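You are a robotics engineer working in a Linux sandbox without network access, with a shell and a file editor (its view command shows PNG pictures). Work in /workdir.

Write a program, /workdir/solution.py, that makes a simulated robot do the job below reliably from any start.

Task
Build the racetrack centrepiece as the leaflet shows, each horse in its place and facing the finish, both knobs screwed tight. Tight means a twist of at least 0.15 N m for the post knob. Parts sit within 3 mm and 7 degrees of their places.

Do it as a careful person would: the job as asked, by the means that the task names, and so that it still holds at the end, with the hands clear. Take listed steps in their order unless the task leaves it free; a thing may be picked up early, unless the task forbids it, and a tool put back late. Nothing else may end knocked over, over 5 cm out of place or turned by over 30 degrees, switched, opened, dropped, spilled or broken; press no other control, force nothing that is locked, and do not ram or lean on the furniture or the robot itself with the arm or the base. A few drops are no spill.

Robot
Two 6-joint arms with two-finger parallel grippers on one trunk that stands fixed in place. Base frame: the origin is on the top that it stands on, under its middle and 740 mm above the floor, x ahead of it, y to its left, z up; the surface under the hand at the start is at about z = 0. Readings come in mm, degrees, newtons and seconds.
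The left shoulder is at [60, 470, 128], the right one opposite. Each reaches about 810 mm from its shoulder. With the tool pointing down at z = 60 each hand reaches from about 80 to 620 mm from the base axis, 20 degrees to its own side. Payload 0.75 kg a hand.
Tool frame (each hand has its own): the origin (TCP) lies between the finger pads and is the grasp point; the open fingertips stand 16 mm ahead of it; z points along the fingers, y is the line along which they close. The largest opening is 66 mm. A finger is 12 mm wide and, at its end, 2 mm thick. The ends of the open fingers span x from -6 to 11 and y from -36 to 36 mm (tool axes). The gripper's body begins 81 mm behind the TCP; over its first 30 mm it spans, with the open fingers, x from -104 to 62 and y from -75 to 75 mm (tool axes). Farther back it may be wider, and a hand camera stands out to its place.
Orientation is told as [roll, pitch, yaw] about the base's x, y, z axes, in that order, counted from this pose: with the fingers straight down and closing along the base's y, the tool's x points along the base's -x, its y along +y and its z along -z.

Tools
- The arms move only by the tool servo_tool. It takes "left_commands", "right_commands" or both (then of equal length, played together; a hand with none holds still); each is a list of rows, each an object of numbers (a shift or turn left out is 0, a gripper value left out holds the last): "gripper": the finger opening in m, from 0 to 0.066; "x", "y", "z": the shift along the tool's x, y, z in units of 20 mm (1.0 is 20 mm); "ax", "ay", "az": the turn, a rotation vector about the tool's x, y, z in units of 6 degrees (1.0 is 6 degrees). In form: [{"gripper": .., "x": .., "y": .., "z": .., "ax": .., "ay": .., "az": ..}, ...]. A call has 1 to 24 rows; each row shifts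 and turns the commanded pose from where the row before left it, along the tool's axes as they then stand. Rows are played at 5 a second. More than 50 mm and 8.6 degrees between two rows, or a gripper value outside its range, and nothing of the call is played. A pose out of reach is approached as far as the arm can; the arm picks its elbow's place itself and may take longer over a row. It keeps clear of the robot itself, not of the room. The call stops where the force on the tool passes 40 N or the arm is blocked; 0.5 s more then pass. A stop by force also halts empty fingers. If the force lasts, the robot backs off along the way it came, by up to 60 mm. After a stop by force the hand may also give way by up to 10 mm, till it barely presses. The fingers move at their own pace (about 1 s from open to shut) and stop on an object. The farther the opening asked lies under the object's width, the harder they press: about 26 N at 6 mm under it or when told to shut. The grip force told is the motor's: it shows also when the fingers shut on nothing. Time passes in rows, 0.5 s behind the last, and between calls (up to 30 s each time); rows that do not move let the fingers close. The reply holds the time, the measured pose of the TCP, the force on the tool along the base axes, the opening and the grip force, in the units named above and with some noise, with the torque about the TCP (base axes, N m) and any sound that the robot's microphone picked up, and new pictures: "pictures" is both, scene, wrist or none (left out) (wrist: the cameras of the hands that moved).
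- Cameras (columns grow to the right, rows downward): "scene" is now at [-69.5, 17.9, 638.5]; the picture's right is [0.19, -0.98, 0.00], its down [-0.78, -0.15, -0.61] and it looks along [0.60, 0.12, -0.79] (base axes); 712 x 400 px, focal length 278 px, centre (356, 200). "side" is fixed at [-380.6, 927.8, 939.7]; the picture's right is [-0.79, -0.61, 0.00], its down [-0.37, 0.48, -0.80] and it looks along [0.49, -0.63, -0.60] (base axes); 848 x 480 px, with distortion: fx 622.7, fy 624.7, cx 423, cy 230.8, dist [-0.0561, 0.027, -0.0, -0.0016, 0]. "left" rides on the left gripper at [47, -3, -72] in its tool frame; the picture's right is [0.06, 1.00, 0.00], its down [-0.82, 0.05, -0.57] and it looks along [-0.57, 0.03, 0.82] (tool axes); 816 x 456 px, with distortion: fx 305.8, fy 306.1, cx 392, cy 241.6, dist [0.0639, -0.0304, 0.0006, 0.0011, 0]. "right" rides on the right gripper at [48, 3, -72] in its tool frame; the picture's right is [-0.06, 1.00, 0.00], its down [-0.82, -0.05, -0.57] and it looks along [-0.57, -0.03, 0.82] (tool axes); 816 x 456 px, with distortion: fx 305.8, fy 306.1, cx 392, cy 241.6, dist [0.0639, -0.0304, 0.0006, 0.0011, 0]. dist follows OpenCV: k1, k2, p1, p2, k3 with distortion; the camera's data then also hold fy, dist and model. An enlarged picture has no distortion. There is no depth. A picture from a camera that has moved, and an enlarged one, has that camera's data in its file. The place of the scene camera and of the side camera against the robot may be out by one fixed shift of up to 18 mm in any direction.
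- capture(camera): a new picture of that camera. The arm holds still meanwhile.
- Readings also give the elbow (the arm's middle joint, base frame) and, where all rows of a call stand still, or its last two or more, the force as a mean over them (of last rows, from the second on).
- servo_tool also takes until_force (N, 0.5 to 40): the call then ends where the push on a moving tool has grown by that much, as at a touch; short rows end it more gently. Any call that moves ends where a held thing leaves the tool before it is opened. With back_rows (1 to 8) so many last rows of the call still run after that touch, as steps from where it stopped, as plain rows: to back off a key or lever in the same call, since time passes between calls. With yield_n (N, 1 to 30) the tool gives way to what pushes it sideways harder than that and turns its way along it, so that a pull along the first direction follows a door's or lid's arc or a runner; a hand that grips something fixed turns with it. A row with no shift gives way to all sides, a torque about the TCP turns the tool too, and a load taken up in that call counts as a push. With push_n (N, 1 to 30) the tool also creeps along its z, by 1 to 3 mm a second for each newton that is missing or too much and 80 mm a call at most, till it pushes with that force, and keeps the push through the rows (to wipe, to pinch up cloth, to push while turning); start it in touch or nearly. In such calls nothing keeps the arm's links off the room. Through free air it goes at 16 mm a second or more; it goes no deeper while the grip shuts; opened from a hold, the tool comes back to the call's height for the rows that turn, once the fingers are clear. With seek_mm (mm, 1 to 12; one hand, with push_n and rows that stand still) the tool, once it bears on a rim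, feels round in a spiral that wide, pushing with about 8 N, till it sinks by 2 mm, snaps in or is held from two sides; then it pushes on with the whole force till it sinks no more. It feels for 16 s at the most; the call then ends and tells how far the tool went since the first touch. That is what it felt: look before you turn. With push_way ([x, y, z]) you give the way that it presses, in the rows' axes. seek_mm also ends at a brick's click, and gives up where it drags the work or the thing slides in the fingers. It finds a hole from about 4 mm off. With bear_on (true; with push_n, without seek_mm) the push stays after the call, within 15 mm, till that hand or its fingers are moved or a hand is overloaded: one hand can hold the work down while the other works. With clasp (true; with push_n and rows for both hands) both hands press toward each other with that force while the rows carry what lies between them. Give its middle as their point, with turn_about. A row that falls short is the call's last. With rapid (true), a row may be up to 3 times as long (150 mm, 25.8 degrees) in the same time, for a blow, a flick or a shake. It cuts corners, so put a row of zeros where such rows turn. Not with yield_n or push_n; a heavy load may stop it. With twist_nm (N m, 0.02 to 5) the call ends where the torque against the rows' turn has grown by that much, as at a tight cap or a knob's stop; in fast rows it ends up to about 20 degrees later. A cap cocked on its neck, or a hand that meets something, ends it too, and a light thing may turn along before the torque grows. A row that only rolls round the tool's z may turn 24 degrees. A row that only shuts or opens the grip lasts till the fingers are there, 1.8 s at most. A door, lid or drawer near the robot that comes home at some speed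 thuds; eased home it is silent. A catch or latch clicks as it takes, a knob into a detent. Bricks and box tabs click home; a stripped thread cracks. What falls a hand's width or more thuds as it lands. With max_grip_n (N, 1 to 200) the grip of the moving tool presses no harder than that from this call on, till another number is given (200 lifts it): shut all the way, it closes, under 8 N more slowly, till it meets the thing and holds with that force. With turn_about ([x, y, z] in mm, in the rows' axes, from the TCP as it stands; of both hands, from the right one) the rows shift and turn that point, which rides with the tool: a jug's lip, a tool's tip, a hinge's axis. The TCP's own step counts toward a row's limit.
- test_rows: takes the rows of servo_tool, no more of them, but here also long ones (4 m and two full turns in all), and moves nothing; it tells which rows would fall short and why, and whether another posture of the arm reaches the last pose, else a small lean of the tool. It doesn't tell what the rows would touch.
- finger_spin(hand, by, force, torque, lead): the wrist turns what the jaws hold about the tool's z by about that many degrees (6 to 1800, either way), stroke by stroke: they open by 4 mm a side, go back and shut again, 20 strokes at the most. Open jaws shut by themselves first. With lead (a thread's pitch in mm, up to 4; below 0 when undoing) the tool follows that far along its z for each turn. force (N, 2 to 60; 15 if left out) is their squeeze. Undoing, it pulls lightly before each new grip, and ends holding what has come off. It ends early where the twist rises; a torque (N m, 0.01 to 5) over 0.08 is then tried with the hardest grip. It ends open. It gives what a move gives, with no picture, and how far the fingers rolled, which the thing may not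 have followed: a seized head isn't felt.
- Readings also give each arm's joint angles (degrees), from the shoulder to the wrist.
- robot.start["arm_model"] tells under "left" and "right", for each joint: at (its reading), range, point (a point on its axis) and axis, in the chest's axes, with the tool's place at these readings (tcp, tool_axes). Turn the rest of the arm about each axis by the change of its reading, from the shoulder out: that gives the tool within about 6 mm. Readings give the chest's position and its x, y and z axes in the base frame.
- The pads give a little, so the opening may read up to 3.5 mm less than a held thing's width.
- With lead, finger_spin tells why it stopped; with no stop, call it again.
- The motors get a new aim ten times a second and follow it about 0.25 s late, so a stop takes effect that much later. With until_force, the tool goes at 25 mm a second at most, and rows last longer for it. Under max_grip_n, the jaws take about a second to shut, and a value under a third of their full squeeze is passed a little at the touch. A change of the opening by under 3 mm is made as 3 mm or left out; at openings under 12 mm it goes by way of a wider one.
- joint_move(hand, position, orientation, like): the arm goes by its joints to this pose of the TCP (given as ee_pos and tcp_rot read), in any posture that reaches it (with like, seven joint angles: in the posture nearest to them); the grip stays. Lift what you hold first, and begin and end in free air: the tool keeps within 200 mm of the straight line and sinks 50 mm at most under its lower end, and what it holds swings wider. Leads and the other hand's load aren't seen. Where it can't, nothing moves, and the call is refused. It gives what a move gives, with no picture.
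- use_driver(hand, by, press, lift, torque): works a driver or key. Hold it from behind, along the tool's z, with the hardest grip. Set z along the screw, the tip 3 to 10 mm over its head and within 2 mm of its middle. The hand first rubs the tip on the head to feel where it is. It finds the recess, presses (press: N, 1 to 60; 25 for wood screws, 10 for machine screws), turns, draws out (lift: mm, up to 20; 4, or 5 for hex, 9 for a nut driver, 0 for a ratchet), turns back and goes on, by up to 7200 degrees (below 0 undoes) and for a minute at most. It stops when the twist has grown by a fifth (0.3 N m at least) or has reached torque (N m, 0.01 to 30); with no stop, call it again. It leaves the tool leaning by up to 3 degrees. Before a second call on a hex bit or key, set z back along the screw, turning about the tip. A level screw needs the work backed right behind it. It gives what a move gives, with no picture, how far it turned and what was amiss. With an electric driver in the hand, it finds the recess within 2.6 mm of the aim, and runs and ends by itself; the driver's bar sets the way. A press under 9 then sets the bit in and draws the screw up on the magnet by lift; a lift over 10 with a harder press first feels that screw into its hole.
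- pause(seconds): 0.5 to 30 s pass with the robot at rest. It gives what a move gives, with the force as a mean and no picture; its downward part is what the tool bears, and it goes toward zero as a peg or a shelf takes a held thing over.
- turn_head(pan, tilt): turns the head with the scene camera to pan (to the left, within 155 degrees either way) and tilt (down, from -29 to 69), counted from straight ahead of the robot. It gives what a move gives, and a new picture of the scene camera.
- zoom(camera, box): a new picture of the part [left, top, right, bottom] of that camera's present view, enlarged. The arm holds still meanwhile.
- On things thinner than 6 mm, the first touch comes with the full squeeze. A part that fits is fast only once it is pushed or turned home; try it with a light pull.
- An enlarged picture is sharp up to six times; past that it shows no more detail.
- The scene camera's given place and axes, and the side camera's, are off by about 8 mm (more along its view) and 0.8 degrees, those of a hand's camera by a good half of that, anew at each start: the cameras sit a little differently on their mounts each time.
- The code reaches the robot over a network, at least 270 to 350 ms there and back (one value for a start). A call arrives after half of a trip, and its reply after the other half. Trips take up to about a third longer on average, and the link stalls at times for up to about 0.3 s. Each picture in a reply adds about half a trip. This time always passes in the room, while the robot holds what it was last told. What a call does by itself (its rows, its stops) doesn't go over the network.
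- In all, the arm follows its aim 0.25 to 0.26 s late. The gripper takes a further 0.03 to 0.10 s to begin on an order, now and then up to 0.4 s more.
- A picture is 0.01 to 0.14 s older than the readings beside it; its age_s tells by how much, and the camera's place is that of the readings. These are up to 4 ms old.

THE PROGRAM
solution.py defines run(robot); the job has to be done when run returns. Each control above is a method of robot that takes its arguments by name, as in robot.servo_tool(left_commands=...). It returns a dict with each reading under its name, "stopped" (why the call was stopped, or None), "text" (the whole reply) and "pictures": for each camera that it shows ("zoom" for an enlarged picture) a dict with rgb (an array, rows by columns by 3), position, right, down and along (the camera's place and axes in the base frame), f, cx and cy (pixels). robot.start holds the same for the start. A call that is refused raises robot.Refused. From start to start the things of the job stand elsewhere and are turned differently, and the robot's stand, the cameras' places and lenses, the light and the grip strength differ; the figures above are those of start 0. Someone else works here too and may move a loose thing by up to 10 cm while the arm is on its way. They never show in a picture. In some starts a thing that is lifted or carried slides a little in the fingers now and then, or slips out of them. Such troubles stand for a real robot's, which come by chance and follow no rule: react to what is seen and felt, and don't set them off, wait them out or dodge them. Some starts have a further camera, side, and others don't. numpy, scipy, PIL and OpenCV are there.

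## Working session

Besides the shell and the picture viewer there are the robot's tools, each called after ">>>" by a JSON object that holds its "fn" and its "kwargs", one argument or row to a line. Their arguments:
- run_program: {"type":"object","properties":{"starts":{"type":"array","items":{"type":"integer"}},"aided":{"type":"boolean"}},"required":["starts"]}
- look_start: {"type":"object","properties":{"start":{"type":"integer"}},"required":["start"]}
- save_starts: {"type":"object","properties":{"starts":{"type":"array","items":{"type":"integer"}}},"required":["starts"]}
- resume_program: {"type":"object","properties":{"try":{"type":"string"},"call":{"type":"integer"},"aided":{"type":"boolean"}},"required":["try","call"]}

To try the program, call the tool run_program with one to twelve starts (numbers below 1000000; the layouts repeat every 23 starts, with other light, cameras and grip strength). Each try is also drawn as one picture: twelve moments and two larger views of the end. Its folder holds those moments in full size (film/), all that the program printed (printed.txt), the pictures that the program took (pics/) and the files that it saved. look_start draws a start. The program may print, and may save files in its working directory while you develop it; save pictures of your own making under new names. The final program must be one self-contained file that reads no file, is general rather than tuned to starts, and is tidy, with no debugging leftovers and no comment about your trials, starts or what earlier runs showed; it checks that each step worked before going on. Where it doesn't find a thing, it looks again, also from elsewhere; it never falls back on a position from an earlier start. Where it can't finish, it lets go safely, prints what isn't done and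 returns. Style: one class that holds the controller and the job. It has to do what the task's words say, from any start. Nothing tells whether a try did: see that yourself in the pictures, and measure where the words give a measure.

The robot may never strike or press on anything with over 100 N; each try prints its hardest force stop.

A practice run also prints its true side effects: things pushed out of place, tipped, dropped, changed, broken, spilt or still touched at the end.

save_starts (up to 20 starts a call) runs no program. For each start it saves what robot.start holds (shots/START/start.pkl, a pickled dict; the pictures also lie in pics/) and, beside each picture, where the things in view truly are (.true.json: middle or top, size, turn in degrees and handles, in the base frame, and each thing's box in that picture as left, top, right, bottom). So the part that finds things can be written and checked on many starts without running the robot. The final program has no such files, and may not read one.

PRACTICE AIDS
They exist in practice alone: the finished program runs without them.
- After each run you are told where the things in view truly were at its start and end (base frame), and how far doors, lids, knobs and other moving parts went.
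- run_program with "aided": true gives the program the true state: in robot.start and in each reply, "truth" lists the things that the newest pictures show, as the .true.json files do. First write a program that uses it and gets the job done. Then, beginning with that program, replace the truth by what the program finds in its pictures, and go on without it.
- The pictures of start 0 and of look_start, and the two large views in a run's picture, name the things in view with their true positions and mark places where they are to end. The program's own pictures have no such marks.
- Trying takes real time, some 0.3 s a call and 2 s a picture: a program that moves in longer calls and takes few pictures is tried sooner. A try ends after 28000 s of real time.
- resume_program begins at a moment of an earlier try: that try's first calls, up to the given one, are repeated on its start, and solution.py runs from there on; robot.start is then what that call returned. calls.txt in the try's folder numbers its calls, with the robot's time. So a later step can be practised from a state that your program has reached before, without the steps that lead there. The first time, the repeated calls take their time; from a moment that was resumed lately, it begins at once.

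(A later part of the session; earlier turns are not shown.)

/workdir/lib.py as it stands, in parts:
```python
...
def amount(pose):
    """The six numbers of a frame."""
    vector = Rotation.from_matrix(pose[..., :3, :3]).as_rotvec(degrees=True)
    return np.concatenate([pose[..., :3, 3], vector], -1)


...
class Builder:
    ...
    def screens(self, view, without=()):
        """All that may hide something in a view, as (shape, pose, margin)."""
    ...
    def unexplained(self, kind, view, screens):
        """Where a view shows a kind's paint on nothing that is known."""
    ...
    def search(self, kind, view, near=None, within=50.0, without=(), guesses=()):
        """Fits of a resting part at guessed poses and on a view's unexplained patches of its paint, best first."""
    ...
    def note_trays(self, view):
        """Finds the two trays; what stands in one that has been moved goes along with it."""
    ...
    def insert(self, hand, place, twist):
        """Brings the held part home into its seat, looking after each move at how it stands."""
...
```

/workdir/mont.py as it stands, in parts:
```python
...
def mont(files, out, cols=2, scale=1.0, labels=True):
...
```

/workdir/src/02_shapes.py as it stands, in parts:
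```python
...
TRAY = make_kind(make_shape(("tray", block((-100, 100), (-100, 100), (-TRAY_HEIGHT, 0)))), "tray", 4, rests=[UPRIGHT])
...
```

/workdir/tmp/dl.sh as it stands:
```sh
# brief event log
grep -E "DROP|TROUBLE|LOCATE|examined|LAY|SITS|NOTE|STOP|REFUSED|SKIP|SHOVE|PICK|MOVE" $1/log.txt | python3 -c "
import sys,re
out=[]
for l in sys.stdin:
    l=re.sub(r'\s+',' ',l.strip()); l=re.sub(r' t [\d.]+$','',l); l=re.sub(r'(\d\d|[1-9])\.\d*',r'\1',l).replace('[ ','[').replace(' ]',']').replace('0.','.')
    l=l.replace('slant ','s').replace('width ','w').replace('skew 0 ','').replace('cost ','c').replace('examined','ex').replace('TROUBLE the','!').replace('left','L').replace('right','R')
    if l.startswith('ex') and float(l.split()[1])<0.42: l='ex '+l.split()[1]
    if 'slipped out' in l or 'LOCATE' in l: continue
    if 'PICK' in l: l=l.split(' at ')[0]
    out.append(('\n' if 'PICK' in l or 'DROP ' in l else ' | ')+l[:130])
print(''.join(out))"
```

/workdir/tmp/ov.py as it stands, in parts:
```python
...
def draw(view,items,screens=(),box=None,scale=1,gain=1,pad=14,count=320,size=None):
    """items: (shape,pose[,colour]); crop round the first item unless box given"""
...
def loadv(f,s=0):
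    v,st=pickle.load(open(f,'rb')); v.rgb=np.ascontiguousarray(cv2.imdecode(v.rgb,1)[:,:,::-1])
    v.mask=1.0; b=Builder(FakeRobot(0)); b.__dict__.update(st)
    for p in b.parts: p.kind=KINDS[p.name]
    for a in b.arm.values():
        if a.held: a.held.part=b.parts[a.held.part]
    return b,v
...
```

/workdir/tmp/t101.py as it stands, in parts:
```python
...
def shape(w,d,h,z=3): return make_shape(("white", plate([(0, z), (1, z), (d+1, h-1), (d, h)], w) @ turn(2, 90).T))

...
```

```bash
cd /workdir
bash tmp/dl.sh runs/033_start35 | cut -c1-900 | tail -n +12 | head -30; for s in 12 14 17 18 22 36 37 38 39 41 45; do echo "== $s: $(grep -E 'TROUBLE|STOP|SHOVE|LAY' runs/033_start$s/log.txt | cut -c1-70 | tr '\n' ';')"; done
```

```text
[339] PICK bush L s8 w29 c.1 | [348] MOVE L c.1 goal
[369] PICK bush R s8 w29 c.4 | [378] MOVE R c1 goal
[399] PICK podium R s0 w38 c4 | [406] MOVE R c4 [. -85 .]
[427] PICK podium L s8 w38 c.1 | [437] MOVE L c.1 goal
[462] PICK trophy L s4 w26 c.5 | [469] MOVE L c.2 goal
[488] PICK post L s30 w16 c2 | [491] ! post is not where it was | ex .40 | ex .34 | ex .56 [.58 .59 .69 .66 .06] [322 -84 13 -61 -74 58]
[542] PICK post L s0 w16 c5 | [551] MOVE L c5 handover | [564] MOVE R c.1 goal | [586] TROUBLE no post can be taken | ex .21 | ex .20 | ex .66 [.51 .82 .85 .73 .06] [235 -83 10 .57 89 -1] | [634] TROUBLE no post can be taken | ex .20 | ex .23 | ex .69 [.55 .83 .72 .71 .] [234 -82 10 .6 89 -1] | [682] TROUBLE no post can be taken | ex .17 | ex .24 | ex .67 [.55 .83 .66 .71 .] [234 -82 11 .59 89 -1] | [730] TROUBLE no post can be taken | ex .21 | ex .53 [.55 .71 . .55 .] [234 -82 11 .6 89 -1] | [771] TROUBLE no post can be taken | ex .33 | ex .22 | ex .65 [.54 .72 .71 .57 .] [234 -82 11 .59 89 -1] | [821] TROUBLE no post can be taken |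 ex .17 | ex .27 | ex .56 [.53 .71 .61 .57 .06] [234 -82 12 1 89 -.75] | [871] TROUBLE no post can be taken | ex .17 | ex .27 | ex .61 [.53 .73 .74 .55 .06] [234 -82 11 1 89 -1] | ex .43 [.53 .29 .47 .42 .] [-99 408 8 69 69 -69] | ex .36 | ex .54 [.55 .55 .74
[1883] PICK post R s15 w16 c8 | [1890] ! post was missed | ex .19 | ex .22 | ex .45 [.6 .23 .52 .41 .] [-121 -408 7 -68 70 68] | ex .36 | ex .52 [.59 .49 .74 .66 .06] [323 -83 15 12 -92 -13] | ex .70 [.81 .81 .64 .65 .06] [234 -83 11 122 6 123] | [1974] TROUBLE no post can be taken | ex .16 | ex .66 [.51 .78 .67 .77 .] [234 -83 11 122 6 123] | [2013] TROUBLE no post can be taken | ex .18 | ex .24 | ex .67 [.54 .79 .66 .78 .] [234 -83 11 122 6 123] | [2061] TROUBLE no post can be taken | ex .18 | ex .67 [.54 .78 .68 .75 .] [234 -82 11 122 5 123] | [2100] TROUBLE no post can be taken
== 12: [590] TROUBLE the banner is upside down;[645] TROUBLE the banner is upside down;[696] TROUBLE the banner is upside down;[725] TROUBLE the banner is upside down;
== 14: 
== 17: [355] TROUBLE the bush has shifted in the fingers;STOP 541 servo_tool stopped in row 9 (right hand): the held thing left;[542] TROUBLE the banner slipped out;
== 18: [489] TROUBLE the trophy is not where it was;
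== 22: 
== 36: [594] TROUBLE the banner has shifted in the fingers;
== 37: 
== 38: [432] TROUBLE the trophy is not where it was;
== 39: STOP 566 servo_tool stopped in row 20 (left hand): the held thing left;[567] TROUBLE the post slipped out;
== 41: [452] TROUBLE the trophy is not where it was;
== 45: [636] TROUBLE the banner has shifted in the fingers;
```

View /workdir/runs/033_start35/film.png

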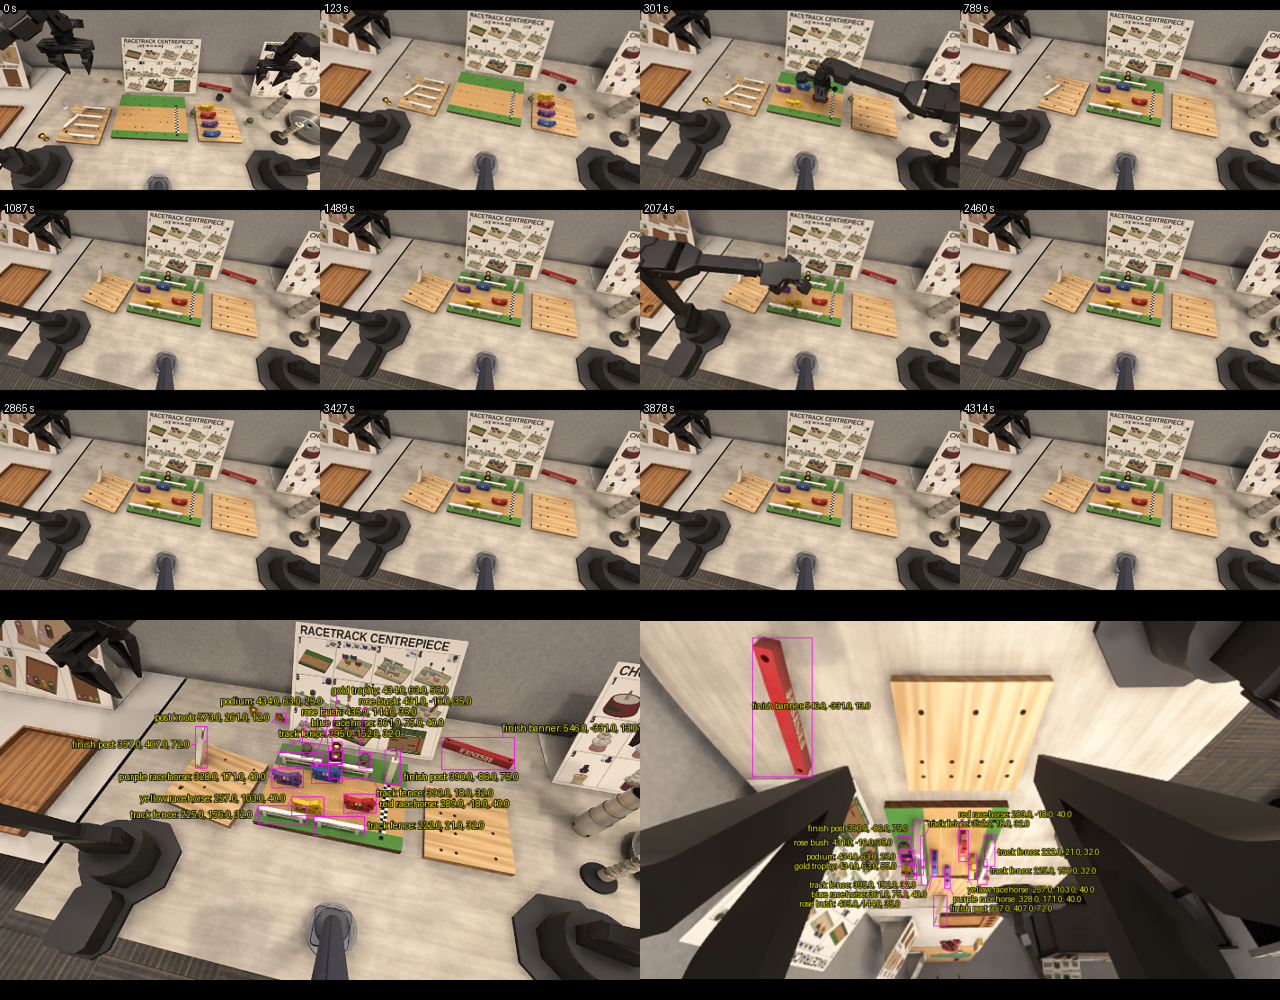

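```bash
cd /workdir && awk '/\[488\] PICK/,/\[634\]/' runs/033_start35/log.txt | grep -v -E "settle|error|held|dip|OFF|stands" | cut -c1-210 | head -60; cat src/03_vision.py | sed -n '/^def paint_likeness/,$p' | head -0; grep -n "^def " src/03_vision.py
```

```text
[488] PICK post left slant 30 width 16 skew 0 cost 2.0 at [306.52 437.77  18.01] t 770.0
  look post 0.41 1.00 [ 0.34 -0.29 -0.35  0.    0.    1.9 ]
  search 0.41 [ 0. -0. -1.  0.  0.  2.] []
[491] TROUBLE the post is not where it was
  board 0.76 [ 0.02  0.01  0.    0.    0.   -0.  ]
  board 0.76 [ 0.  0.  0.  0.  0. -0.]
  tray [ 0.14 -2.57  0.    0.    0.   -0.01]
  tray [ 1.32 -0.09  0.    0.    0.    0.25]
[508] LOCATE post t 785.5
  leads 0.33/1.00 [-44. 629.   7.] 0.31/0.37 [221. -78.  63.] 0.28/0.59 [303. -83.  27.]
  leads
  [511] lead [330.25 477.16  54.12] 0.21 0.94
  examined 0.40 [0.54 0.63 0.64 0.2  0.  ] [306.74 437.13  18.42  -0.    -0.   -94.5 ]
  [520] lead [-46.84 628.25   7.6 ] 0.27 0.39
  examined 0.34 [0.35 0.32 0.35 0.75 0.  ] [-78.11 580.63   7.71 -68.06  70.06  68.06]
  [531] lead [209.42 -71.55  63.54] 0.50 0.98
  examined 0.56 [0.58 0.59 0.69 0.66 0.06] [322.91 -84.18  13.81 -61.97 -74.42  58.86]
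[542] PICK post left slant 0 width 16 skew 0 cost 5.5 at [243.8  453.07  25.63] t 885.6
  look post 0.82 1.00 [ 0.19  0.13  1.09  0.16  0.   -0.  ]
  search 0.82 [ 0.  0.  1.  0. -0. -0.] []
  grip 14.8 of 16
[551] MOVE left cost 5.0 handover t 908.1
  taker 0.93 [(140, 0.93)] [0.33 1.22 0.14 0.14 0.06 0.1 ] [0.22 0.56 1.3  0.51 0.84 0.71]
  grip 14.8 of 16
[564] MOVE right cost 0.1 goal t 938.8
  board 0.76 [-0.   -0.01  0.    0.    0.    0.  ]
  push [-0.05 -0.48  0.76] [1.4, 0.7, 12.0]
  put 0.87 [(172, 0.84), (132, 0.92), (186, 0.85)] [-0.21 -0.27  0.78  0.09 -0.27  0.11]
CHECKPOINT s13 call 586 t 967.7
[586] TROUBLE no post can be taken
  board 0.75 [0.01 0.07 0.   0.   0.   0.01]
  board 0.75 [-0. -0.  0.  0.  0. -0.]
  tray [ -7.84 -24.46   0.     0.     0.    -7.57]
  tray [-0.02  0.05  0.    0.    0.   -0.04]
[603] LOCATE post t 975.5
  leads 0.33/1.00 [-44. 629.   8.] 0.31/0.37 [221. -78.  63.] 0.28/0.58 [303. -84.  27.]
  leads 0.38/0.52 [402. 451.   7.] 0.18/0.76 [192. 406.   7.]
  [606] lead [422.88 425.79  61.68] 0.18 0.88
  examined 0.21 [0.29 0.3  0.1  0.38 0.  ] [425.65 427.23  25.11  77.83  63.33 -77.83]
  [615] lead [193.58 404.88   7.  ] 0.40 0.94
  examined 0.20 [0.26 0.21 0.15 0.39 0.  ] [199.64 446.47  10.18  77.21  63.8  -77.21]
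  [626] lead [270.29 -86.37  12.6 ] 0.47 0.63
  examined 0.66 [0.51 0.82 0.85 0.73 0.06] [235.56 -83.27  10.29   0.57  89.55  -1.77]
[634] TROUBLE no post can be taken
16:def enters(shape, pose, origin, targets, margin=0.0):
28:def in_sight(origin, points, screens):
41:def outline(shape, pose, view, screens=(), count=320):
65:def paint_match(rgb, paint):
75:def edge_lines(view, shape, pose, screens, reach, count, grain):
105:def settle(slopes, place, weight, grain, prior, reach):
142:def fit_together(members, looks, doubt, pivot, passes=3, count=260, least_grain=0.4):
171:def fit_shape(shape, pose, looks, doubt, pivot=None, **options):
178:def stamp(image, view, corners, value):
184:def paint_map(view, paint, known, grounds=None):
208:def changed_since(view, earlier):
215:def lettering_vote(pose, view, screens):
231:def peg_vote(pose, view, screens):
244:def right_way_up(name, pose, looks):
252:def resting(kind, rest, place, floor):
258:def placings(kind, view, found, seed, floor):
278:def tumblings(kind, maps, point, count=600):
```

```bash
cd /workdir && cat src/03_vision.py
```

```text
# ---------------------------------------------------------------- laying shapes over pictures

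# Hue (middle, spread), saturation (least, most) and value (least, most).
PAINTS = {
    "red": ((0, 18), (0.35, 2), (0.08, 2)), "blue": ((222, 24), (0.3, 2), (0.1, 2)),
    "purple": ((285, 36), (0.24, 2), (0.08, 2)), "yellow": ((46, 11), (0.62, 2), (0.25, 2)),
    "leaves": ((105, 50), (0.25, 2), (0.06, 0.62)), "black": ((0, 200), (-1, 0.5), (-1, 0.41)),
    "white": ((0, 200), (-1, 0.36), (0.3, 2)), "gold": ((40, 14), (0.45, 2), (0.08, 2)),
    "grass": ((110, 35), (0.3, 2), (0.15, 2)), "wood": ((30, 14), (0.32, 0.75), (0.2, 2)),
    "tray": ((0, 200), (0.29, 2), (0.1, 2)), "dark": ((0, 200), (-1, 2), (-1, 0.3)), "glossy": ((0, 200), (-1, 2), (-1, 2)),
    "roses": ((65, 85), (0.25, 2), (0.06, 0.7)), "stone": ((0, 200), (-1, 0.48), (0.12, 2)),
    "bore": ((0, 200), (-1, 2), (-1, 0.5))}
SCATTER = np.r_[np.zeros((1, 6)), np.random.default_rng(0).normal(size=(239, 6))]


def enters(shape, pose, origin, targets, margin=0.0):
    """Where each ray from the origin first meets a shape, as a share of the way to its target; inf for a miss."""
    planes = shape.planes @ inv(pose)
    height = planes[:, :3] @ origin + planes[:, 3] - margin
    slope = (targets - origin) @ planes[:, :3].T
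    with np.errstate(divide="ignore", invalid="ignore"):
        share = -height / slope
    first = np.maximum.reduceat(np.where(slope < 0, share, 0), shape.starts, 1)
    last = np.minimum.reduceat(np.where(slope >= 0, share, np.inf), shape.starts, 1)
    return np.where((first > 0) & (first < last), first, np.inf).min(1)


def in_sight(origin, points, screens):
    """Which points none of the (shape, pose, margin) screens hides."""
    free = np.ones(len(points), bool)
    if len(points):
        rays = unit(points - origin)
        for shape, pose, margin in screens:
            centre = carry(pose, shape.middle) - origin
            near = free & (norm(centre - rays * np.maximum(rays @ centre, 0)[:, None], axis=1) < shape.radius + margin)
            if near.any():
                free[near] = enters(shape, pose, origin, points[near], margin) > 1
    return free


def outline(shape, pose, view, screens=(), count=320):
    """Points on what the view shows of a shape's outline, with their outward directions."""
    camera = view.pose[:3, 3]
    facing = shape.sides @ np.r_[carry(inv(pose), camera), 1] > 0
    sharp = shape.sharp & (norm(pose[:3, 3] - camera) < 120)
    rim = np.flatnonzero(facing.any(1) & (sharp | ~facing.all(1)))
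    ends = carry(pose, shape.edges[rim])
    along = ends[:, 1] - ends[:, 0]
    lengths = norm(np.cross(along, unit(ends[:, 0] - camera)), axis=1)
    reach, spacing = np.cumsum(lengths), max(lengths.sum() / count, 0.8)
    marks = np.arange(spacing / 2, reach.max(initial=0), spacing)
    edge = np.searchsorted(reach, marks)
    points = ends[edge, 1] - along[edge] * ((reach[edge] - marks) / lengths[edge])[:, None]
    outward = unit(np.cross(along[edge], points - camera))
    outward *= np.sign(np.sum(outward * (shape.sides[rim[edge], :, :3].sum(1) @ pose[:3, :3].T), 1))[:, None]
    keep = enters(shape, pose, camera, points + 0.4 * outward) >= np.where(
        sharp[rim[edge]], 1 - 1.2 / norm(points - camera, axis=1), np.inf)
    whole = max(keep.sum(), 1)
    keep &= in_picture(view, project(view, points), 4) & (unit(points - camera) @ view.pose[:3, 2] > 0.55)
    keep[keep] = in_sight(camera, points[keep], screens)
    return Record(points=points[keep], outward=outward[keep], along=unit(along[edge][keep]),
                  paints=shape.paints[rim[edge]][keep], share=keep.sum() / whole)


def paint_match(rgb, paint):
    """From 0 to 1, how well colours agree with a paint."""
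    hue, saturation, value = np.moveaxis(cv2.cvtColor(rgb.astype(np.float32) / 255, cv2.COLOR_RGB2HSV), -1, 0)
    (middle, spread), *ranges = PAINTS[paint]
    match = np.clip((spread - np.abs((hue - middle + 180) % 360 - 180)) / 8 + 0.5, 0, 1)
    for level, (low, high) in zip((saturation, value), ranges):
        match *= np.clip(np.minimum(level - low, high - level) / 0.1 + 0.5, 0, 1)
    return match


def edge_lines(view, shape, pose, screens, reach, count, grain):
    """Looks across a shape's outline in a view; gives the edges met, in mm outwards, and how much each counts."""
    rim = outline(shape, pose, view, screens, count)
    if len(rim.points) < 6:
        return None
    pixels = project(view, rim.points)
    along = unit(project(view, rim.points + 0.1 * rim.along) - pixels)
    across = along[:, ::-1] * (1, -1)
    scale = np.sum((project(view, rim.points + 0.1 * rim.outward) - pixels) * across, 1) / 0.1
    across, scale = across * np.sign(scale)[:, None], np.maximum(np.abs(scale), 0.05)
    half = int(min(reach * np.median(scale), 45)) + 6
    steps = np.arange(-half, half + 1.0)
    spots = pixels[:, None] + steps[:, None] * across[:, None]
    colours = sum(sample(view.rgb, spots + side * along[:, None]).astype(np.float32) for side in (-1.2, 0, 1.2)) / 3
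    colours = (colours[:, :-2] + 2 * colours[:, 1:-1] + colours[:, 2:]) / 4
    jump = norm(colours[:, 2:] - colours[:, :-2], axis=2)
    before, here, after = jump[:, 1:-3], jump[:, 2:-2], jump[:, 3:-1]
    inner, outer = colours[:, :-6], colours[:, 6:]
    contrast = here / ((inner + outer).mean(2) / 2 + 30)
    weight = ((here > before) & (here >= after)) * contrast ** 2 / (contrast ** 2 + 0.07 ** 2)
    weight *= in_picture(view, spots[:, 4:-4], 2)
    for paint in set(rim.paints):
        weight[rim.paints == paint] *= 0.45 + 0.55 * paint_match(inner[rim.paints == paint], paint)
    place = (steps[4:-4] + 0.5 * (before - after) / np.minimum(before - 2 * here + after, -1e-6)) / scale[:, None]
    best = np.argsort(-weight, 1)[:, :6]
    rim.place, rim.weight = np.take_along_axis(place, best, 1), np.take_along_axis(weight, best, 1)
    rim.grain = np.maximum(grain, 0.8 / scale)
    return rim


def settle(slopes, place, weight, grain, prior, reach):
    """The step, in units of its doubt, that brings the outline onto the most edges.

    Points that alone tell about some way to move, such as the ends of a bar, get a louder voice."""
    count, size = slopes.shape
    firmness, ways = np.linalg.eigh(slopes.T @ slopes + np.eye(size))
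    voice = np.sum((slopes @ ways) ** 2 / firmness, 1)
    voice = 0.5 / count + 0.5 * voice / voice.sum()

    def support(steps, blur):
        gap = place - (steps @ slopes.T)[..., None]
        return weight * np.exp(-0.5 * gap ** 2 / (grain[:, None] ** 2 + blur ** 2))

    def worth(steps, blur):
        return support(steps, blur).max(-1) @ voice - 0.008 * np.sum((steps + prior) ** 2, -1)

    def descend(steps, blurs):
        for blur in blurs:
            shares = support(steps, blur)
            shares /= shares.sum(-1, keepdims=True) + 0.15
            trust = 0.15 / (grain ** 2 + blur ** 2)
            stiffness = np.einsum("kn,ni,nj->kij", shares.sum(-1) * trust, slopes, slopes) + np.eye(size)
            pull = ((shares * place).sum(-1) * trust) @ slopes - prior
            steps = np.linalg.solve(stiffness, pull[..., None])[..., 0]
        best = worth(steps, 0).argmax()
        return steps[best], inv(stiffness[best])

    trials = SCATTER[:int(np.clip(reach * 30, 8, len(SCATTER))), :size]
    trials = trials * min(1, reach / 2.5 / np.sqrt(np.mean(np.sum(slopes ** 2, 1))))
    step, spread = descend(trials[np.argsort(-worth(trials, reach / 7))[:4]], np.geomspace(reach / 5, 0.1, 7))
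    if reach > 3:
        scans = step + ways.T[:, None] * np.linspace(-3, 3, 25)[:, None]
        peaks = scans[np.arange(size), worth(scans, reach / 20).argmax(1)]
        step, spread = descend(np.r_[[step], peaks], (0.7, 0.4, 0.2, 0.1))
    return step, support(step, 0.3).max(-1), voice, spread


def fit_together(members, looks, doubt, pivot, passes=3, count=260, least_grain=0.4):
    """The motion that brings (shape, pose) members onto their outlines in (view, screens) looks.

    doubt holds six spreads, in mm and degrees, along and about the axes of the pivot frame."""
    doubt = np.asarray(doubt, float)
    free = doubt > 0
    radius = max(shape.radius for shape, _ in members)
    reach = 2.5 * np.hypot(doubt[:3].max(), np.radians(doubt[3:].max()) * radius * 0.8)
    total, found = np.zeros(6), Record(move=np.eye(4), score=0.0, share=0.0, spread=doubt, scores=[])
    for _ in range(passes):
        rims = [edge_lines(view, shape, found.move @ pose, [screen for screen in screens if screen[1] is not pose],
                           reach, count, least_grain) for view, screens in looks for shape, pose in members]
        seen = [rim for rim in rims if rim is not None]
        if not seen:
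            return Record(move=np.eye(4), score=0.0, share=0.0, spread=doubt, scores=[])
        points, outward, place, weight, grain = (np.concatenate([getattr(rim, name) for rim in seen])
                                                 for name in ("points", "outward", "place", "weight", "grain"))
        points, outward = carry(inv(pivot), points) - total[:3], outward @ pivot[:3, :3]
        slopes = (np.c_[outward, np.radians(np.cross(points, outward))] * doubt)[:, free]
        step, support, voice, spread = settle(slopes, place, weight, grain, total[free] / doubt[free], reach)
        total[free] += step * doubt[free]
        found.move, found.score = pivot @ motion(total) @ inv(pivot), support @ voice
        found.share, found.spread = max(rim.share for rim in seen), np.zeros(6)
        found.spread[free] = np.sqrt(np.diag(spread)) * doubt[free]
        found.scores = [(len(part), round(float(part.mean()), 2)) for part in np.split(support, np.cumsum([len(rim.points) for rim in seen])[:-1])]
        reach = max(reach / 2.5, 1.5)
    return found


def fit_shape(shape, pose, looks, doubt, pivot=None, **options):
    pivot = shift(*carry(pose, shape.middle)) if pivot is None else pivot
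    found = fit_together([(shape, pose)], looks, doubt, pivot, **options)
    found.pose = found.move @ pose
    return found


def stamp(image, view, corners, value):
    """Paints a convex solid's place in a view."""
    if carry(inv(view.pose), corners)[:, 2].min() > 5:
        cv2.fillConvexPoly(image, cv2.convexHull(project(view, corners).clip(-9999, 9999).astype(np.int32)), value)


def paint_map(view, paint, known, grounds=None):
    """Where a view shows a paint outside the known (shape, pose) pairs and, given grounds, unlike what lies round it."""
    rgb = cv2.GaussianBlur(view.rgb, (0, 0), 0.8)
    free, labels = np.ones(rgb.shape[:2], np.float32), np.zeros(rgb.shape[:2], np.uint8)
    for shape, pose in known:
        for solid in shape.solids:
            stamp(free, view, carry(pose, solid), 0)
    found = paint_match(rgb, paint) * view.mask * cv2.erode(free, np.ones((3, 3)))
    if grounds is not None:
        for label, corners in enumerate(grounds, 1):
            stamp(labels, view, corners, label)
        shrink = min(view.pose[2, 3] / view.focal[0] / 5, 1)
        small, bare = (cv2.resize(image, None, fx=shrink, fy=shrink, interpolation=cv2.INTER_AREA)
                       for image in (rgb, np.dstack([free * (labels == 0)] * 3)))
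        around = cv2.blur(small * bare, (41, 41)) / (cv2.blur(bare, (41, 41)) + 1e-4)
        ground = cv2.medianBlur(np.where(bare > 0.5, small, around).clip(0, 255).astype(np.uint8), 21)
        ground = cv2.resize(ground, rgb.shape[1::-1]).astype(np.float32)
        for label in np.unique(labels[labels > 0]):
            ground[labels == label] = np.median(rgb[labels == label], 0)
        unlike = norm(rgb - ground, axis=2) / (ground.mean(2) + 30)
        found *= np.clip(unlike / np.where(labels > 0, 0.3, 0.12) - 0.7, 0, 1)
    return found


def changed_since(view, earlier):
    """The view, masked to where it differs from an earlier one of the same camera."""
    new, old = (cv2.GaussianBlur(rgb.astype(np.float32), (0, 0), 1.5) + 1 for rgb in (view.rgb, earlier.rgb))
    old *= np.median((new / old)[::8, ::8], (0, 1))
    return Record(**{**vars(view), "mask": np.clip(norm(new - old, axis=2) / (old.mean(2) + 30) / 0.12 - 1, 0, 1)})


def lettering_vote(pose, view, screens):
    """Above 0 if a view shows the banner's lettering the way up that a pose has it, below 0 if the other way."""
    x = np.arange(-46, 46.1, 0.5)
    letters = np.stack(np.broadcast_arrays(x, -9, np.arange(7, 20, 2)[:, None]), -1)
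    vote = 0.0
    for face in pose @ KINDS["banner"].symmetry:
        points = carry(face, letters)
        seen = in_picture(view, project(view, points[3])) & in_sight(view.pose[:3, 3], points[3], screens)
        if unit(face[:3, 3] - view.pose[:3, 3]) @ face[:3, 1] > 0.2 and seen.mean() > 0.5:
            ink = sample(view.rgb, project(view, points))[:, seen, 1].mean(0)
            for way in (1, -1):
                strokes = np.abs(x[seen, None] - way * STEMS - np.arange(-3, 3.1, 0.5)[:, None, None]).min(2) < 1.9
                vote += way * np.corrcoef(ink, strokes)[0, 1:].max()
    return vote


def peg_vote(pose, view, screens):
    """Above 0 if a view shows the podium's peg, or the lack of it, at the end that a pose has it, below 0 if not."""
    camera = carry(inv(pose), view.pose[:3, 3]) - (0, 0, 10)
    end, beside = np.sign(camera[2]), 6 * unit(np.cross(camera, (0, 0, 1)))
    points = carry(pose, np.outer(10 + end * np.arange(13, 20), (0, 0, 1)) + beside * [[[0]], [[1]], [[-1]]])
    flat = points.reshape(-1, 3)
    if not np.all(in_picture(view, project(view, flat)) & in_sight(view.pose[:3, 3], flat, screens)):
        return 0.0
    middle, *sides = sample(view.rgb, project(view, points)).astype(float)
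    warmth = np.median(((middle - sides) @ (1, 0, -1)).min(0) / (middle.mean(1) + 30))
    return -end * np.clip(warmth / 0.12 - 1, -1, 1) * unit(camera)[2] ** 2


def right_way_up(name, pose, looks):
    """The pose of a part whose outline is much the same both ways up, turned over if (view, screens) looks say so."""
    vote = {"banner": lettering_vote, "podium": peg_vote}.get(name)
    if vote and sum(vote(pose, *look) for look in looks) < -0.15:
        return pose @ frame(turn(0, 180), (0, 0, KINDS[name].shape.corners[:, 2].max()))
    return pose


def resting(kind, rest, place, floor):
    """The pose of a part that is turned by rest and lies on a floor with its middle over a place."""
    height = floor - (kind.shape.corners @ rest.T)[:, 2].min()
    return frame(rest, np.r_[np.asarray(place)[:2] - (rest @ kind.shape.middle)[:2], height])


def placings(kind, view, found, seed, floor):
    """Poses near a point in which a part would cover the most of a paint map, each with a handicap for rare rests."""
    span = max(kind.shape.radius / 3, 6)
    shifts = np.stack(np.meshgrid(*[np.linspace(-span, span, min(int(span / 2.5), 8) * 2 + 1)] * 2, 0), -1).reshape(-1, 3)
    trials = []
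    for order, rest in enumerate(kind.rests):
        plugged = floor > 0 and rest[2, 2] > 0.99
        pose = resting(kind, rest, (0, 0), floor - kind.foot * plugged)
        centre = carry(pose, kind.centre)
        place = onto_level(view, project(view, seed), centre[2])[0] * (1, 1, 0)
        sweep = 360 / len(kind.symmetry) if abs(rest[2, 2]) > 0.99 else 360
        poses = frame(turn(2, np.arange(0, sweep, min(400 / kind.shape.radius, 24))), place) @ shift(*-centre[:2]) @ pose
        cover = sample(found, project(view, carry(poses, kind.core)[:, None] + shifts[:, None])).mean(2)
        cover -= 0.001 * norm(shifts, axis=1)
        for k in np.argsort(-cover.max(1))[:15 if kind.round else 4]:
            trials.append((cover[k].max(), shift(*shifts[cover[k].argmax()]) @ poses[k], 0.1 * (order > 0)))
    most = max(trial[0] for trial in trials)
    return [trial[1:] for trial in trials if trial[0] > max(0.3, 0.75 * most)]


def tumblings(kind, maps, point, count=600):
    """Poses of any attitude near a point in which a part covers the most of several (view, paint map) pairs."""
    chance = np.random.default_rng(0)

    def cover(poses):
        return sum(sample(found, project(view, carry(poses, kind.core[:60] - kind.centre))).mean(1) for view, found in maps)

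    poses = frame(Rotation.random(count, 0).as_matrix(), chance.normal(point, 8, (count, 3)))
    covers = cover(poses)
    for size in np.geomspace(10, 1, 50):
        trials = poses @ motion(chance.normal(0, np.repeat([size, np.degrees(size / kind.shape.radius)], 3), (count, 6)))
        gains = cover(trials) - covers
        poses[gains > 0], covers = trials[gains > 0], covers + np.maximum(gains, 0)
    return poses[np.argsort(-covers)[:80]] @ shift(*-kind.centre)
```

```bash
cd /workdir && ls runs/033_start35/v | awk -F_ '$1>=488 && $1<=520' | tr '\n' ' '; cat tmp/t15.py tmp/t76.py; rm -f tmp/a.png; python3 tmp/t76.py 033_start35:490-519:post:306,438,60:6
```

```text
0491_left.pkl 0494_zscene.pkl 0495_zscene.pkl 0496_zleft.pkl 0497_zright.pkl 0498_zscene.pkl 0508_pano.pkl 0511_left.pkl 0514_left.pkl 0517_left.pkl 0520_left.pkl import sys,glob; sys.path.insert(0,'tmp')
from ov import *
ims=[]
for a in sys.argv[1:]:
    run,n=a.split(':'); f=glob.glob(f'runs/{run}/v/{int(n):04d}_*.pkl')[0]
    b,v=loadv(f); H,W=v.rgb.shape[:2]
    it=[(MOUTHS,b.board)]+[(a.held.part.kind.shape,b.tool(h)@a.held.in_hand,(0,255,255),1) for h,a in b.arm.items() if a.held]
    it+=[(p.kind.shape,p.pose,(255,0,255),1) for p in b.parts if p.pose is not None and not any(a.held and a.held.part is p for a in b.arm.values()) and carry(inv(v.pose),p.pose[:3,3])[2]>30]
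    ims.append(draw(v,it,b.screens(v),box=np.array([0,0,W,H]),size=(660,370),count=200))
mont(ims,'tmp/a.png',min(3,len(ims)))
import sys,glob; sys.path.insert(0,'tmp')
from ov import *
# crops round a point with the unexplained map: run:lo-hi:name:x,y,z[:max]
ims=[]
for a in sys.argv[1:]:
    r,rg,name,P,*mx=a.split(':'); lo,hi=map(int,rg.split('-')); P=np.array(eval(P),float); k=KINDS[name]; n=0
    for F in sorted(glob.glob(f'runs/{r}/v/*.pkl')):
        if lo<=int(F.split('/')[-1][:4])<=hi and '_z' not in F and n<int(mx[0] if mx else 4):
            b,v=loadv(F)
            if not (in_picture(v,project(v,P),10) and unit(P-v.pose[:3,3])@v.pose[:3,2]>.6): continue
            n+=1; px=project(v,P); s=(k.shape.radius+22)*v.focal[0]/norm(P-v.pose[:3,3])*1.2
            M=np.array([[100/s,0,100-px[0]*100/s],[0,100/s,100-px[1]*100/s]])
            found=b.unexplained(k,v,b.screens(v))
            im=np.vstack([cv2.warpAffine(v.rgb[:,:,::-1],M,(200,200)),cv2.warpAffine(np.dstack([found*255]*3).astype(np.uint8),M,(200,200))])
            ims.append(cv2.putText(im,F.split('/')[-1][:-4],(3,212),0,.45,(0,255,255)))
mont(ims,'tmp/a.png',7)
```

View /workdir/tmp/a.png

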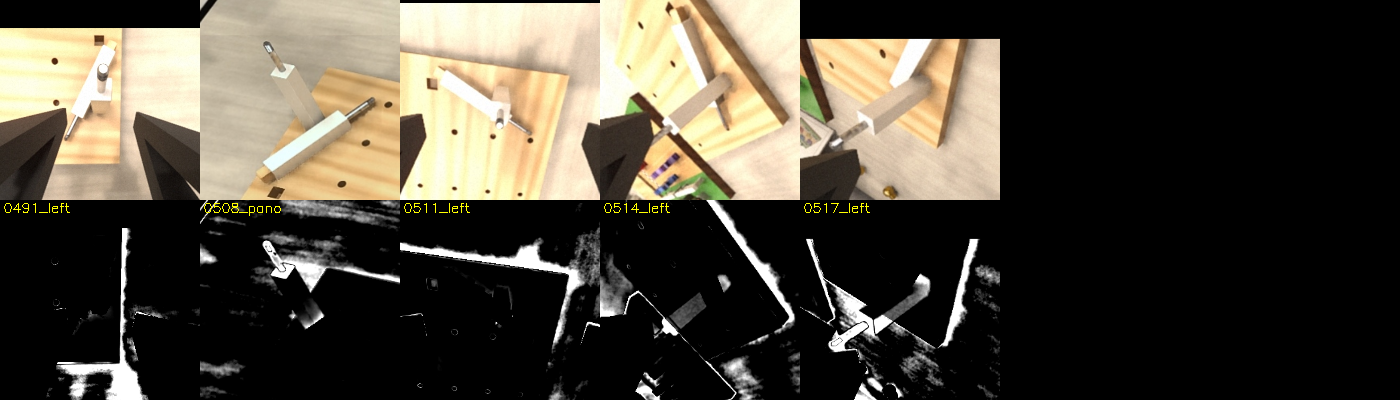

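```bash
cd /workdir && grep -h "look post" runs/02[5-9]*/log.txt runs/03*/log.txt | awk '{print $3}' | sort -n | head -30 | tr '\n' ' '; echo; grep -h "look fence" runs/02[5-9]*/log.txt runs/03*/log.txt | awk '{print $3}' | sort -n | head -20 | tr '\n' ' '; grep -n -i -B1 -A6 '"post"' src/02_shapes.py | cut -c1-170 | head -60; sed -n '/^def make_kind/,/^$/p' src/02_shapes.py; cat tmp/ov.py | head -40
```

```text
0.22 0.41 0.48 0.48 0.52 0.53 0.53 0.54 0.54 0.56 0.59 0.59 0.61 0.62 0.62 0.62 0.63 0.63 0.63 0.63 0.65 0.65 0.65 0.65 0.67 0.68 0.68 0.68 0.68 0.69 
0.06 0.23 0.36 0.41 0.48 0.58 0.63 0.63 0.64 0.65 0.67 0.68 0.68 0.68 0.68 0.68 0.68 0.69 0.69 0.69 190-    "gold", 24, 6, holds=[(0, 34, 26, 6), (0, 3, 22, 4)], rests=[UPRIGHT, (1, 87), (1, 180)])
191:KINDS["post"] = make_kind(
192-    make_shape(("white", block((-8, 8), (-8, 8), (0, 84))), ("wood", block((-4.8, 4.8), (-4.8, 4.8), (-PEG, 0))),
193-               ("glossy", lathe([(3, 84), (3, 118), (1.6, 120)], sides=10))),
194-    "white", 4, span=7, holds=[(0, 62, 16, 4), (0, 46, 16, 4), (0, 22, 16, 4)], rests=[UPRIGHT, (1, 90)])
195-KINDS["banner"] = make_kind(
196-    make_shape(("red", block((-96, 96), (-9, 9), (0, 26)))),
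197-    "red", 2, 36, span=85, holds=[(x, 13, 18, 5) for x in (0, -30, 30)],
--
235-    ("fence", (-238, 85, 0), 0), ("fence", (-238, -85, 0), 0), ("bush", (-230, 126, 0), 0), ("bush", (-70, 126, 0), 0),
236:    ("podium", (-150, 126, 0), 0), ("trophy", (-150, 126, 14), 0), ("post", (0, 85, 0), 0), ("post", (0, -85, 0), 0),
237-    ("banner", (0, 0, 84), 90), ("knob", (0, 85, 110), 0), ("knob", (0, -85, 110), 0)]
238-# Where the kit packs its white parts, in their tray's frame.
239:SLOTS = {"fence": [(30, y) for y in (-78, -28, 22, 72)], "post": [(-70, -53), (-70, 27)]}
240-
241-BOARD = make_shape(("wood", block(BOARD_X, BOARD_Y, (-BOARD_HEIGHT, 0))))
242-GRASS = make_shape(*[("grass", block(BOARD_X, ys, (-0.1, 0))) for ys in ((BOARD_Y[0], -TRACK_Y), (TRACK_Y, BOARD_Y[1]))])
243-MOUTHS = make_shape(*[("dark", block((x - 5, x + 5), (y - 5, y + 5), (-0.1, 0)) if x == 0 else
244-                       lathe([(3.15, -0.1), (3.15, 0)], x, y, 10)) for x, y, _ in HOLES])
245-STUD = make_shape(("glossy", lathe([(3, 0.5), (3, 8), (1.6, 10)], sides=10)))
def make_kind(shape, paint, symmetry, sink=PEG, span=0, holds=(), edge_holds=(), rests=()):
    """A kind of part, whose frame stands on its seat, into which it sinks by so much at x = +-span.

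import sys; sys.path.insert(0,'tmp'); sys.path.insert(0,'.')
from sv import *
def draw(view,items,screens=(),box=None,scale=1,gain=1,pad=14,count=320,size=None):
    """items: (shape,pose[,colour]); crop round the first item unless box given"""
    if box is None:
        px=project(view,carry(items[0][1],items[0][0].corners)); lo=px.min(0)-pad; hi=px.max(0)+pad
        H,W=view.rgb.shape[:2]; box=np.r_[np.clip(lo,0,(W-8,H-8)),np.clip(hi,8,(W,H))].astype(int)
    if size: scale=min(size[0]/(box[2]-box[0]),size[1]/(box[3]-box[1]))
    im=view.rgb[box[1]:box[3],box[0]:box[2],::-1]
    if gain!=1: im=(255*np.clip(im/255*gain,0,1)**0.8).astype(np.uint8)
    im=cv2.resize(im,None,fx=scale,fy=scale,interpolation=cv2.INTER_CUBIC)
    for it in items:
        o=outline(it[0],it[1],view,screens if len(it)<4 else (),count)
        for p in (project(view,o.points)-box[:2]+.5)*scale-.5: cv2.circle(im,(int(round(p[0])),int(round(p[1]))),0 if scale<2.5 else 1,it[2] if len(it)>2 else (255,255,0),-1)
    return im
NAMES={'track fence':'fence','finish post':'post','finish banner':'banner','rose bush':'bush','podium':'podium','gold trophy':'trophy','post knob':'knob'}
def kname(t): return NAMES.get(t['name'],t['name'].replace('race',''))
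def tpose(t):
    k=KINDS[kname(t)]
    return frame(turn(2,t['yaw'])@turn(1,t['tilt']),t['centre'])@shift(*-k.shape.middle)
class FakeRobot:
    def __init__(s,n): s.start=pickle.load(open(f'shots/{n}/start.pkl','rb'))
def offline(s):
    b=Builder(FakeRobot(s%23)); st=pickle.load(open(f'runs/007_start{s}/state_cal.pkl','rb')); b.__dict__.update(st)
    log=pickle.load(open(f'runs/007_start{s}/log.pkl','rb'))
    for c,kw,r in log: b.reading.update(r)
    b.parts=Builder(FakeRobot(0)).parts; b.trays=[]; b.bench=b.board.copy(); b.leaflet=b.board@shift(-160,175,-18)
    d=pickle.load(open(f'runs/007_start{s}/v_survey.pkl','rb')); over=d['view']
    H,W=over.rgb.shape[:2]; xs=np.round(np.linspace(0,W,4)).astype(int); ys=np.round(np.linspace(0,H,4)).astype(int)
    for k,t in enumerate(d['tiles']):
        j,i=divmod(k,3); g=over.rgb[ys[j]:ys[j+1],xs[i]:xs[i+1]].mean((0,1))/t.rgb.mean((0,1)); t.rgb=(t.rgb*g).clip(0,255).astype(np.uint8)
    v=stitch(over,d['tiles']); v.mask=1.0
    return b,v
def loadv(f,s=0):
    v,st=pickle.load(open(f,'rb')); v.rgb=np.ascontiguousarray(cv2.imdecode(v.rgb,1)[:,:,::-1])
    v.mask=1.0; b=Builder(FakeRobot(0)); b.__dict__.update(st)
    for p in b.parts: p.kind=KINDS[p.name]
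    for a in b.arm.values():
        if a.held: a.held.part=b.parts[a.held.part]
    return b,v
```

```bash
cd /workdir && cat > tmp/t111.py <<'EOF'
import sys,glob,time; sys.path.insert(0,'tmp')
from ov import *
np.set_printoptions(precision=1,suppress=True,linewidth=200)
# re-find the trays in a pano: run:N
ims=[]
for a in sys.argv[1:]:
    r,n=a.split(':'); b,v=loadv(glob.glob(f'runs/{r}/v/{int(n):04d}_pano.pkl')[0]); old=list(b.trays)
    b.trays=[]; found=b.unexplained(TRAY,v,b.screens(v,b.parts)); print([(round(f.score,2),amount(f.pose)[[0,1,5]]) for f in b.search(TRAY,v,without=b.parts)]); b.trays=old
    t=time.time(); b.note_trays(v); print('%.1fs'%(time.time()-t),[amount(t)[[0,1,5]] for t in old],[amount(t)[[0,1,5]] for t in b.trays])
    box=np.array([350,330,1800,900])
    ims.append(draw(v,[(TRAY.shape,t,(255,0,255)) for t in b.trays],box=box,size=(700,300),count=900))
    ims.append(cv2.resize(np.dstack([found[box[1]:box[3],box[0]:box[2]]*255]*3).astype(np.uint8),ims[-1].shape[1::-1]))
mont(ims,'tmp/a.png',2)
EOF
rm -f tmp/a.png; ls runs/032_start17/v | grep pano | tr '\n' ' '; python3 tmp/t111.py 033_start35:603 032_start17:$(ls runs/032_start17/v | grep pano | sed -n 2p | cut -c1-4); grep -n "^TRAY" src/02_shapes.py; bash tmp/dl.sh runs/033_start12 | grep banner | cut -c1-500;  bash tmp/dl.sh runs/033_start36 | grep banner | cut -c1-500;  bash tmp/dl.sh runs/033_start45 | grep banner | cut -c1-500
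```

```text
0040_pano.pkl 0539_pano.pkl [(np.float64(0.66), array([300.2, 357.8,  78.6])), (np.float64(0.65), array([ 291.1, -284.1,   -1.2])), (np.float64(0.07), array([ 488.9, -339.1,   33.7]))]
  tray [ -7.8 -24.5   0.    0.    0.   -7.6]
  tray [-0.   2.3  0.   0.   0.  -0. ]
6.7s [array([276.2, 367.2,  86.2]), array([ 293.4, -284.2,   88.8])] [array([300.1, 357.8,  78.6]), array([ 291.1, -284.2,   -1.2])]
[(np.float64(0.68), array([ 324.9, -403.8,    7.5])), (np.float64(0.61), array([401.9, 316. ,  80. ]))]
  tray [ 0.1 -0.2  0.   0.   0.  -0.1]
  tray [ 28.7  42.7   0.    0.    0.  -14.3]
4.6s [array([ 324.8, -403.7,    7.5]), array([376.5, 271.3,   4.3])] [array([ 324.9, -403.9,    7.5]), array([401.9, 316. ,  80. ])]
246:TRAY = make_kind(make_shape(("tray", block((-100, 100), (-100, 100), (-TRAY_HEIGHT, 0)))), "tray", 4, rests=[UPRIGHT])
[571] PICK banner R s4 w18 c.2 | [578] MOVE R c.1 goal | [590] ! banner is upside down | [596] MOVE R c9 handover | [612] MOVE L c3 goal | [645] ! banner is upside down | [651] MOVE L c6 handover | [664] MOVE R c1 goal | [696] ! banner is upside down | [702] MOVE R c8 handover | [717] MOVE L c3 goal | [725] ! banner is upside down | [731] MOVE L c6 handover | [744] MOVE R c.9 goal
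[542] PICK banner R s15 w18 c.6 | [551] MOVE R c.3 goal | [594] ! banner has shifted in the fingers | [600] MOVE R c9 handover | [613] MOVE L c5 handover | [626] MOVE R c.1 goal
[569] PICK banner R s8 w18 c.2 | [578] MOVE R c.1 goal | [636] ! banner has shifted in the fingers | [642] MOVE R c2 goal
```

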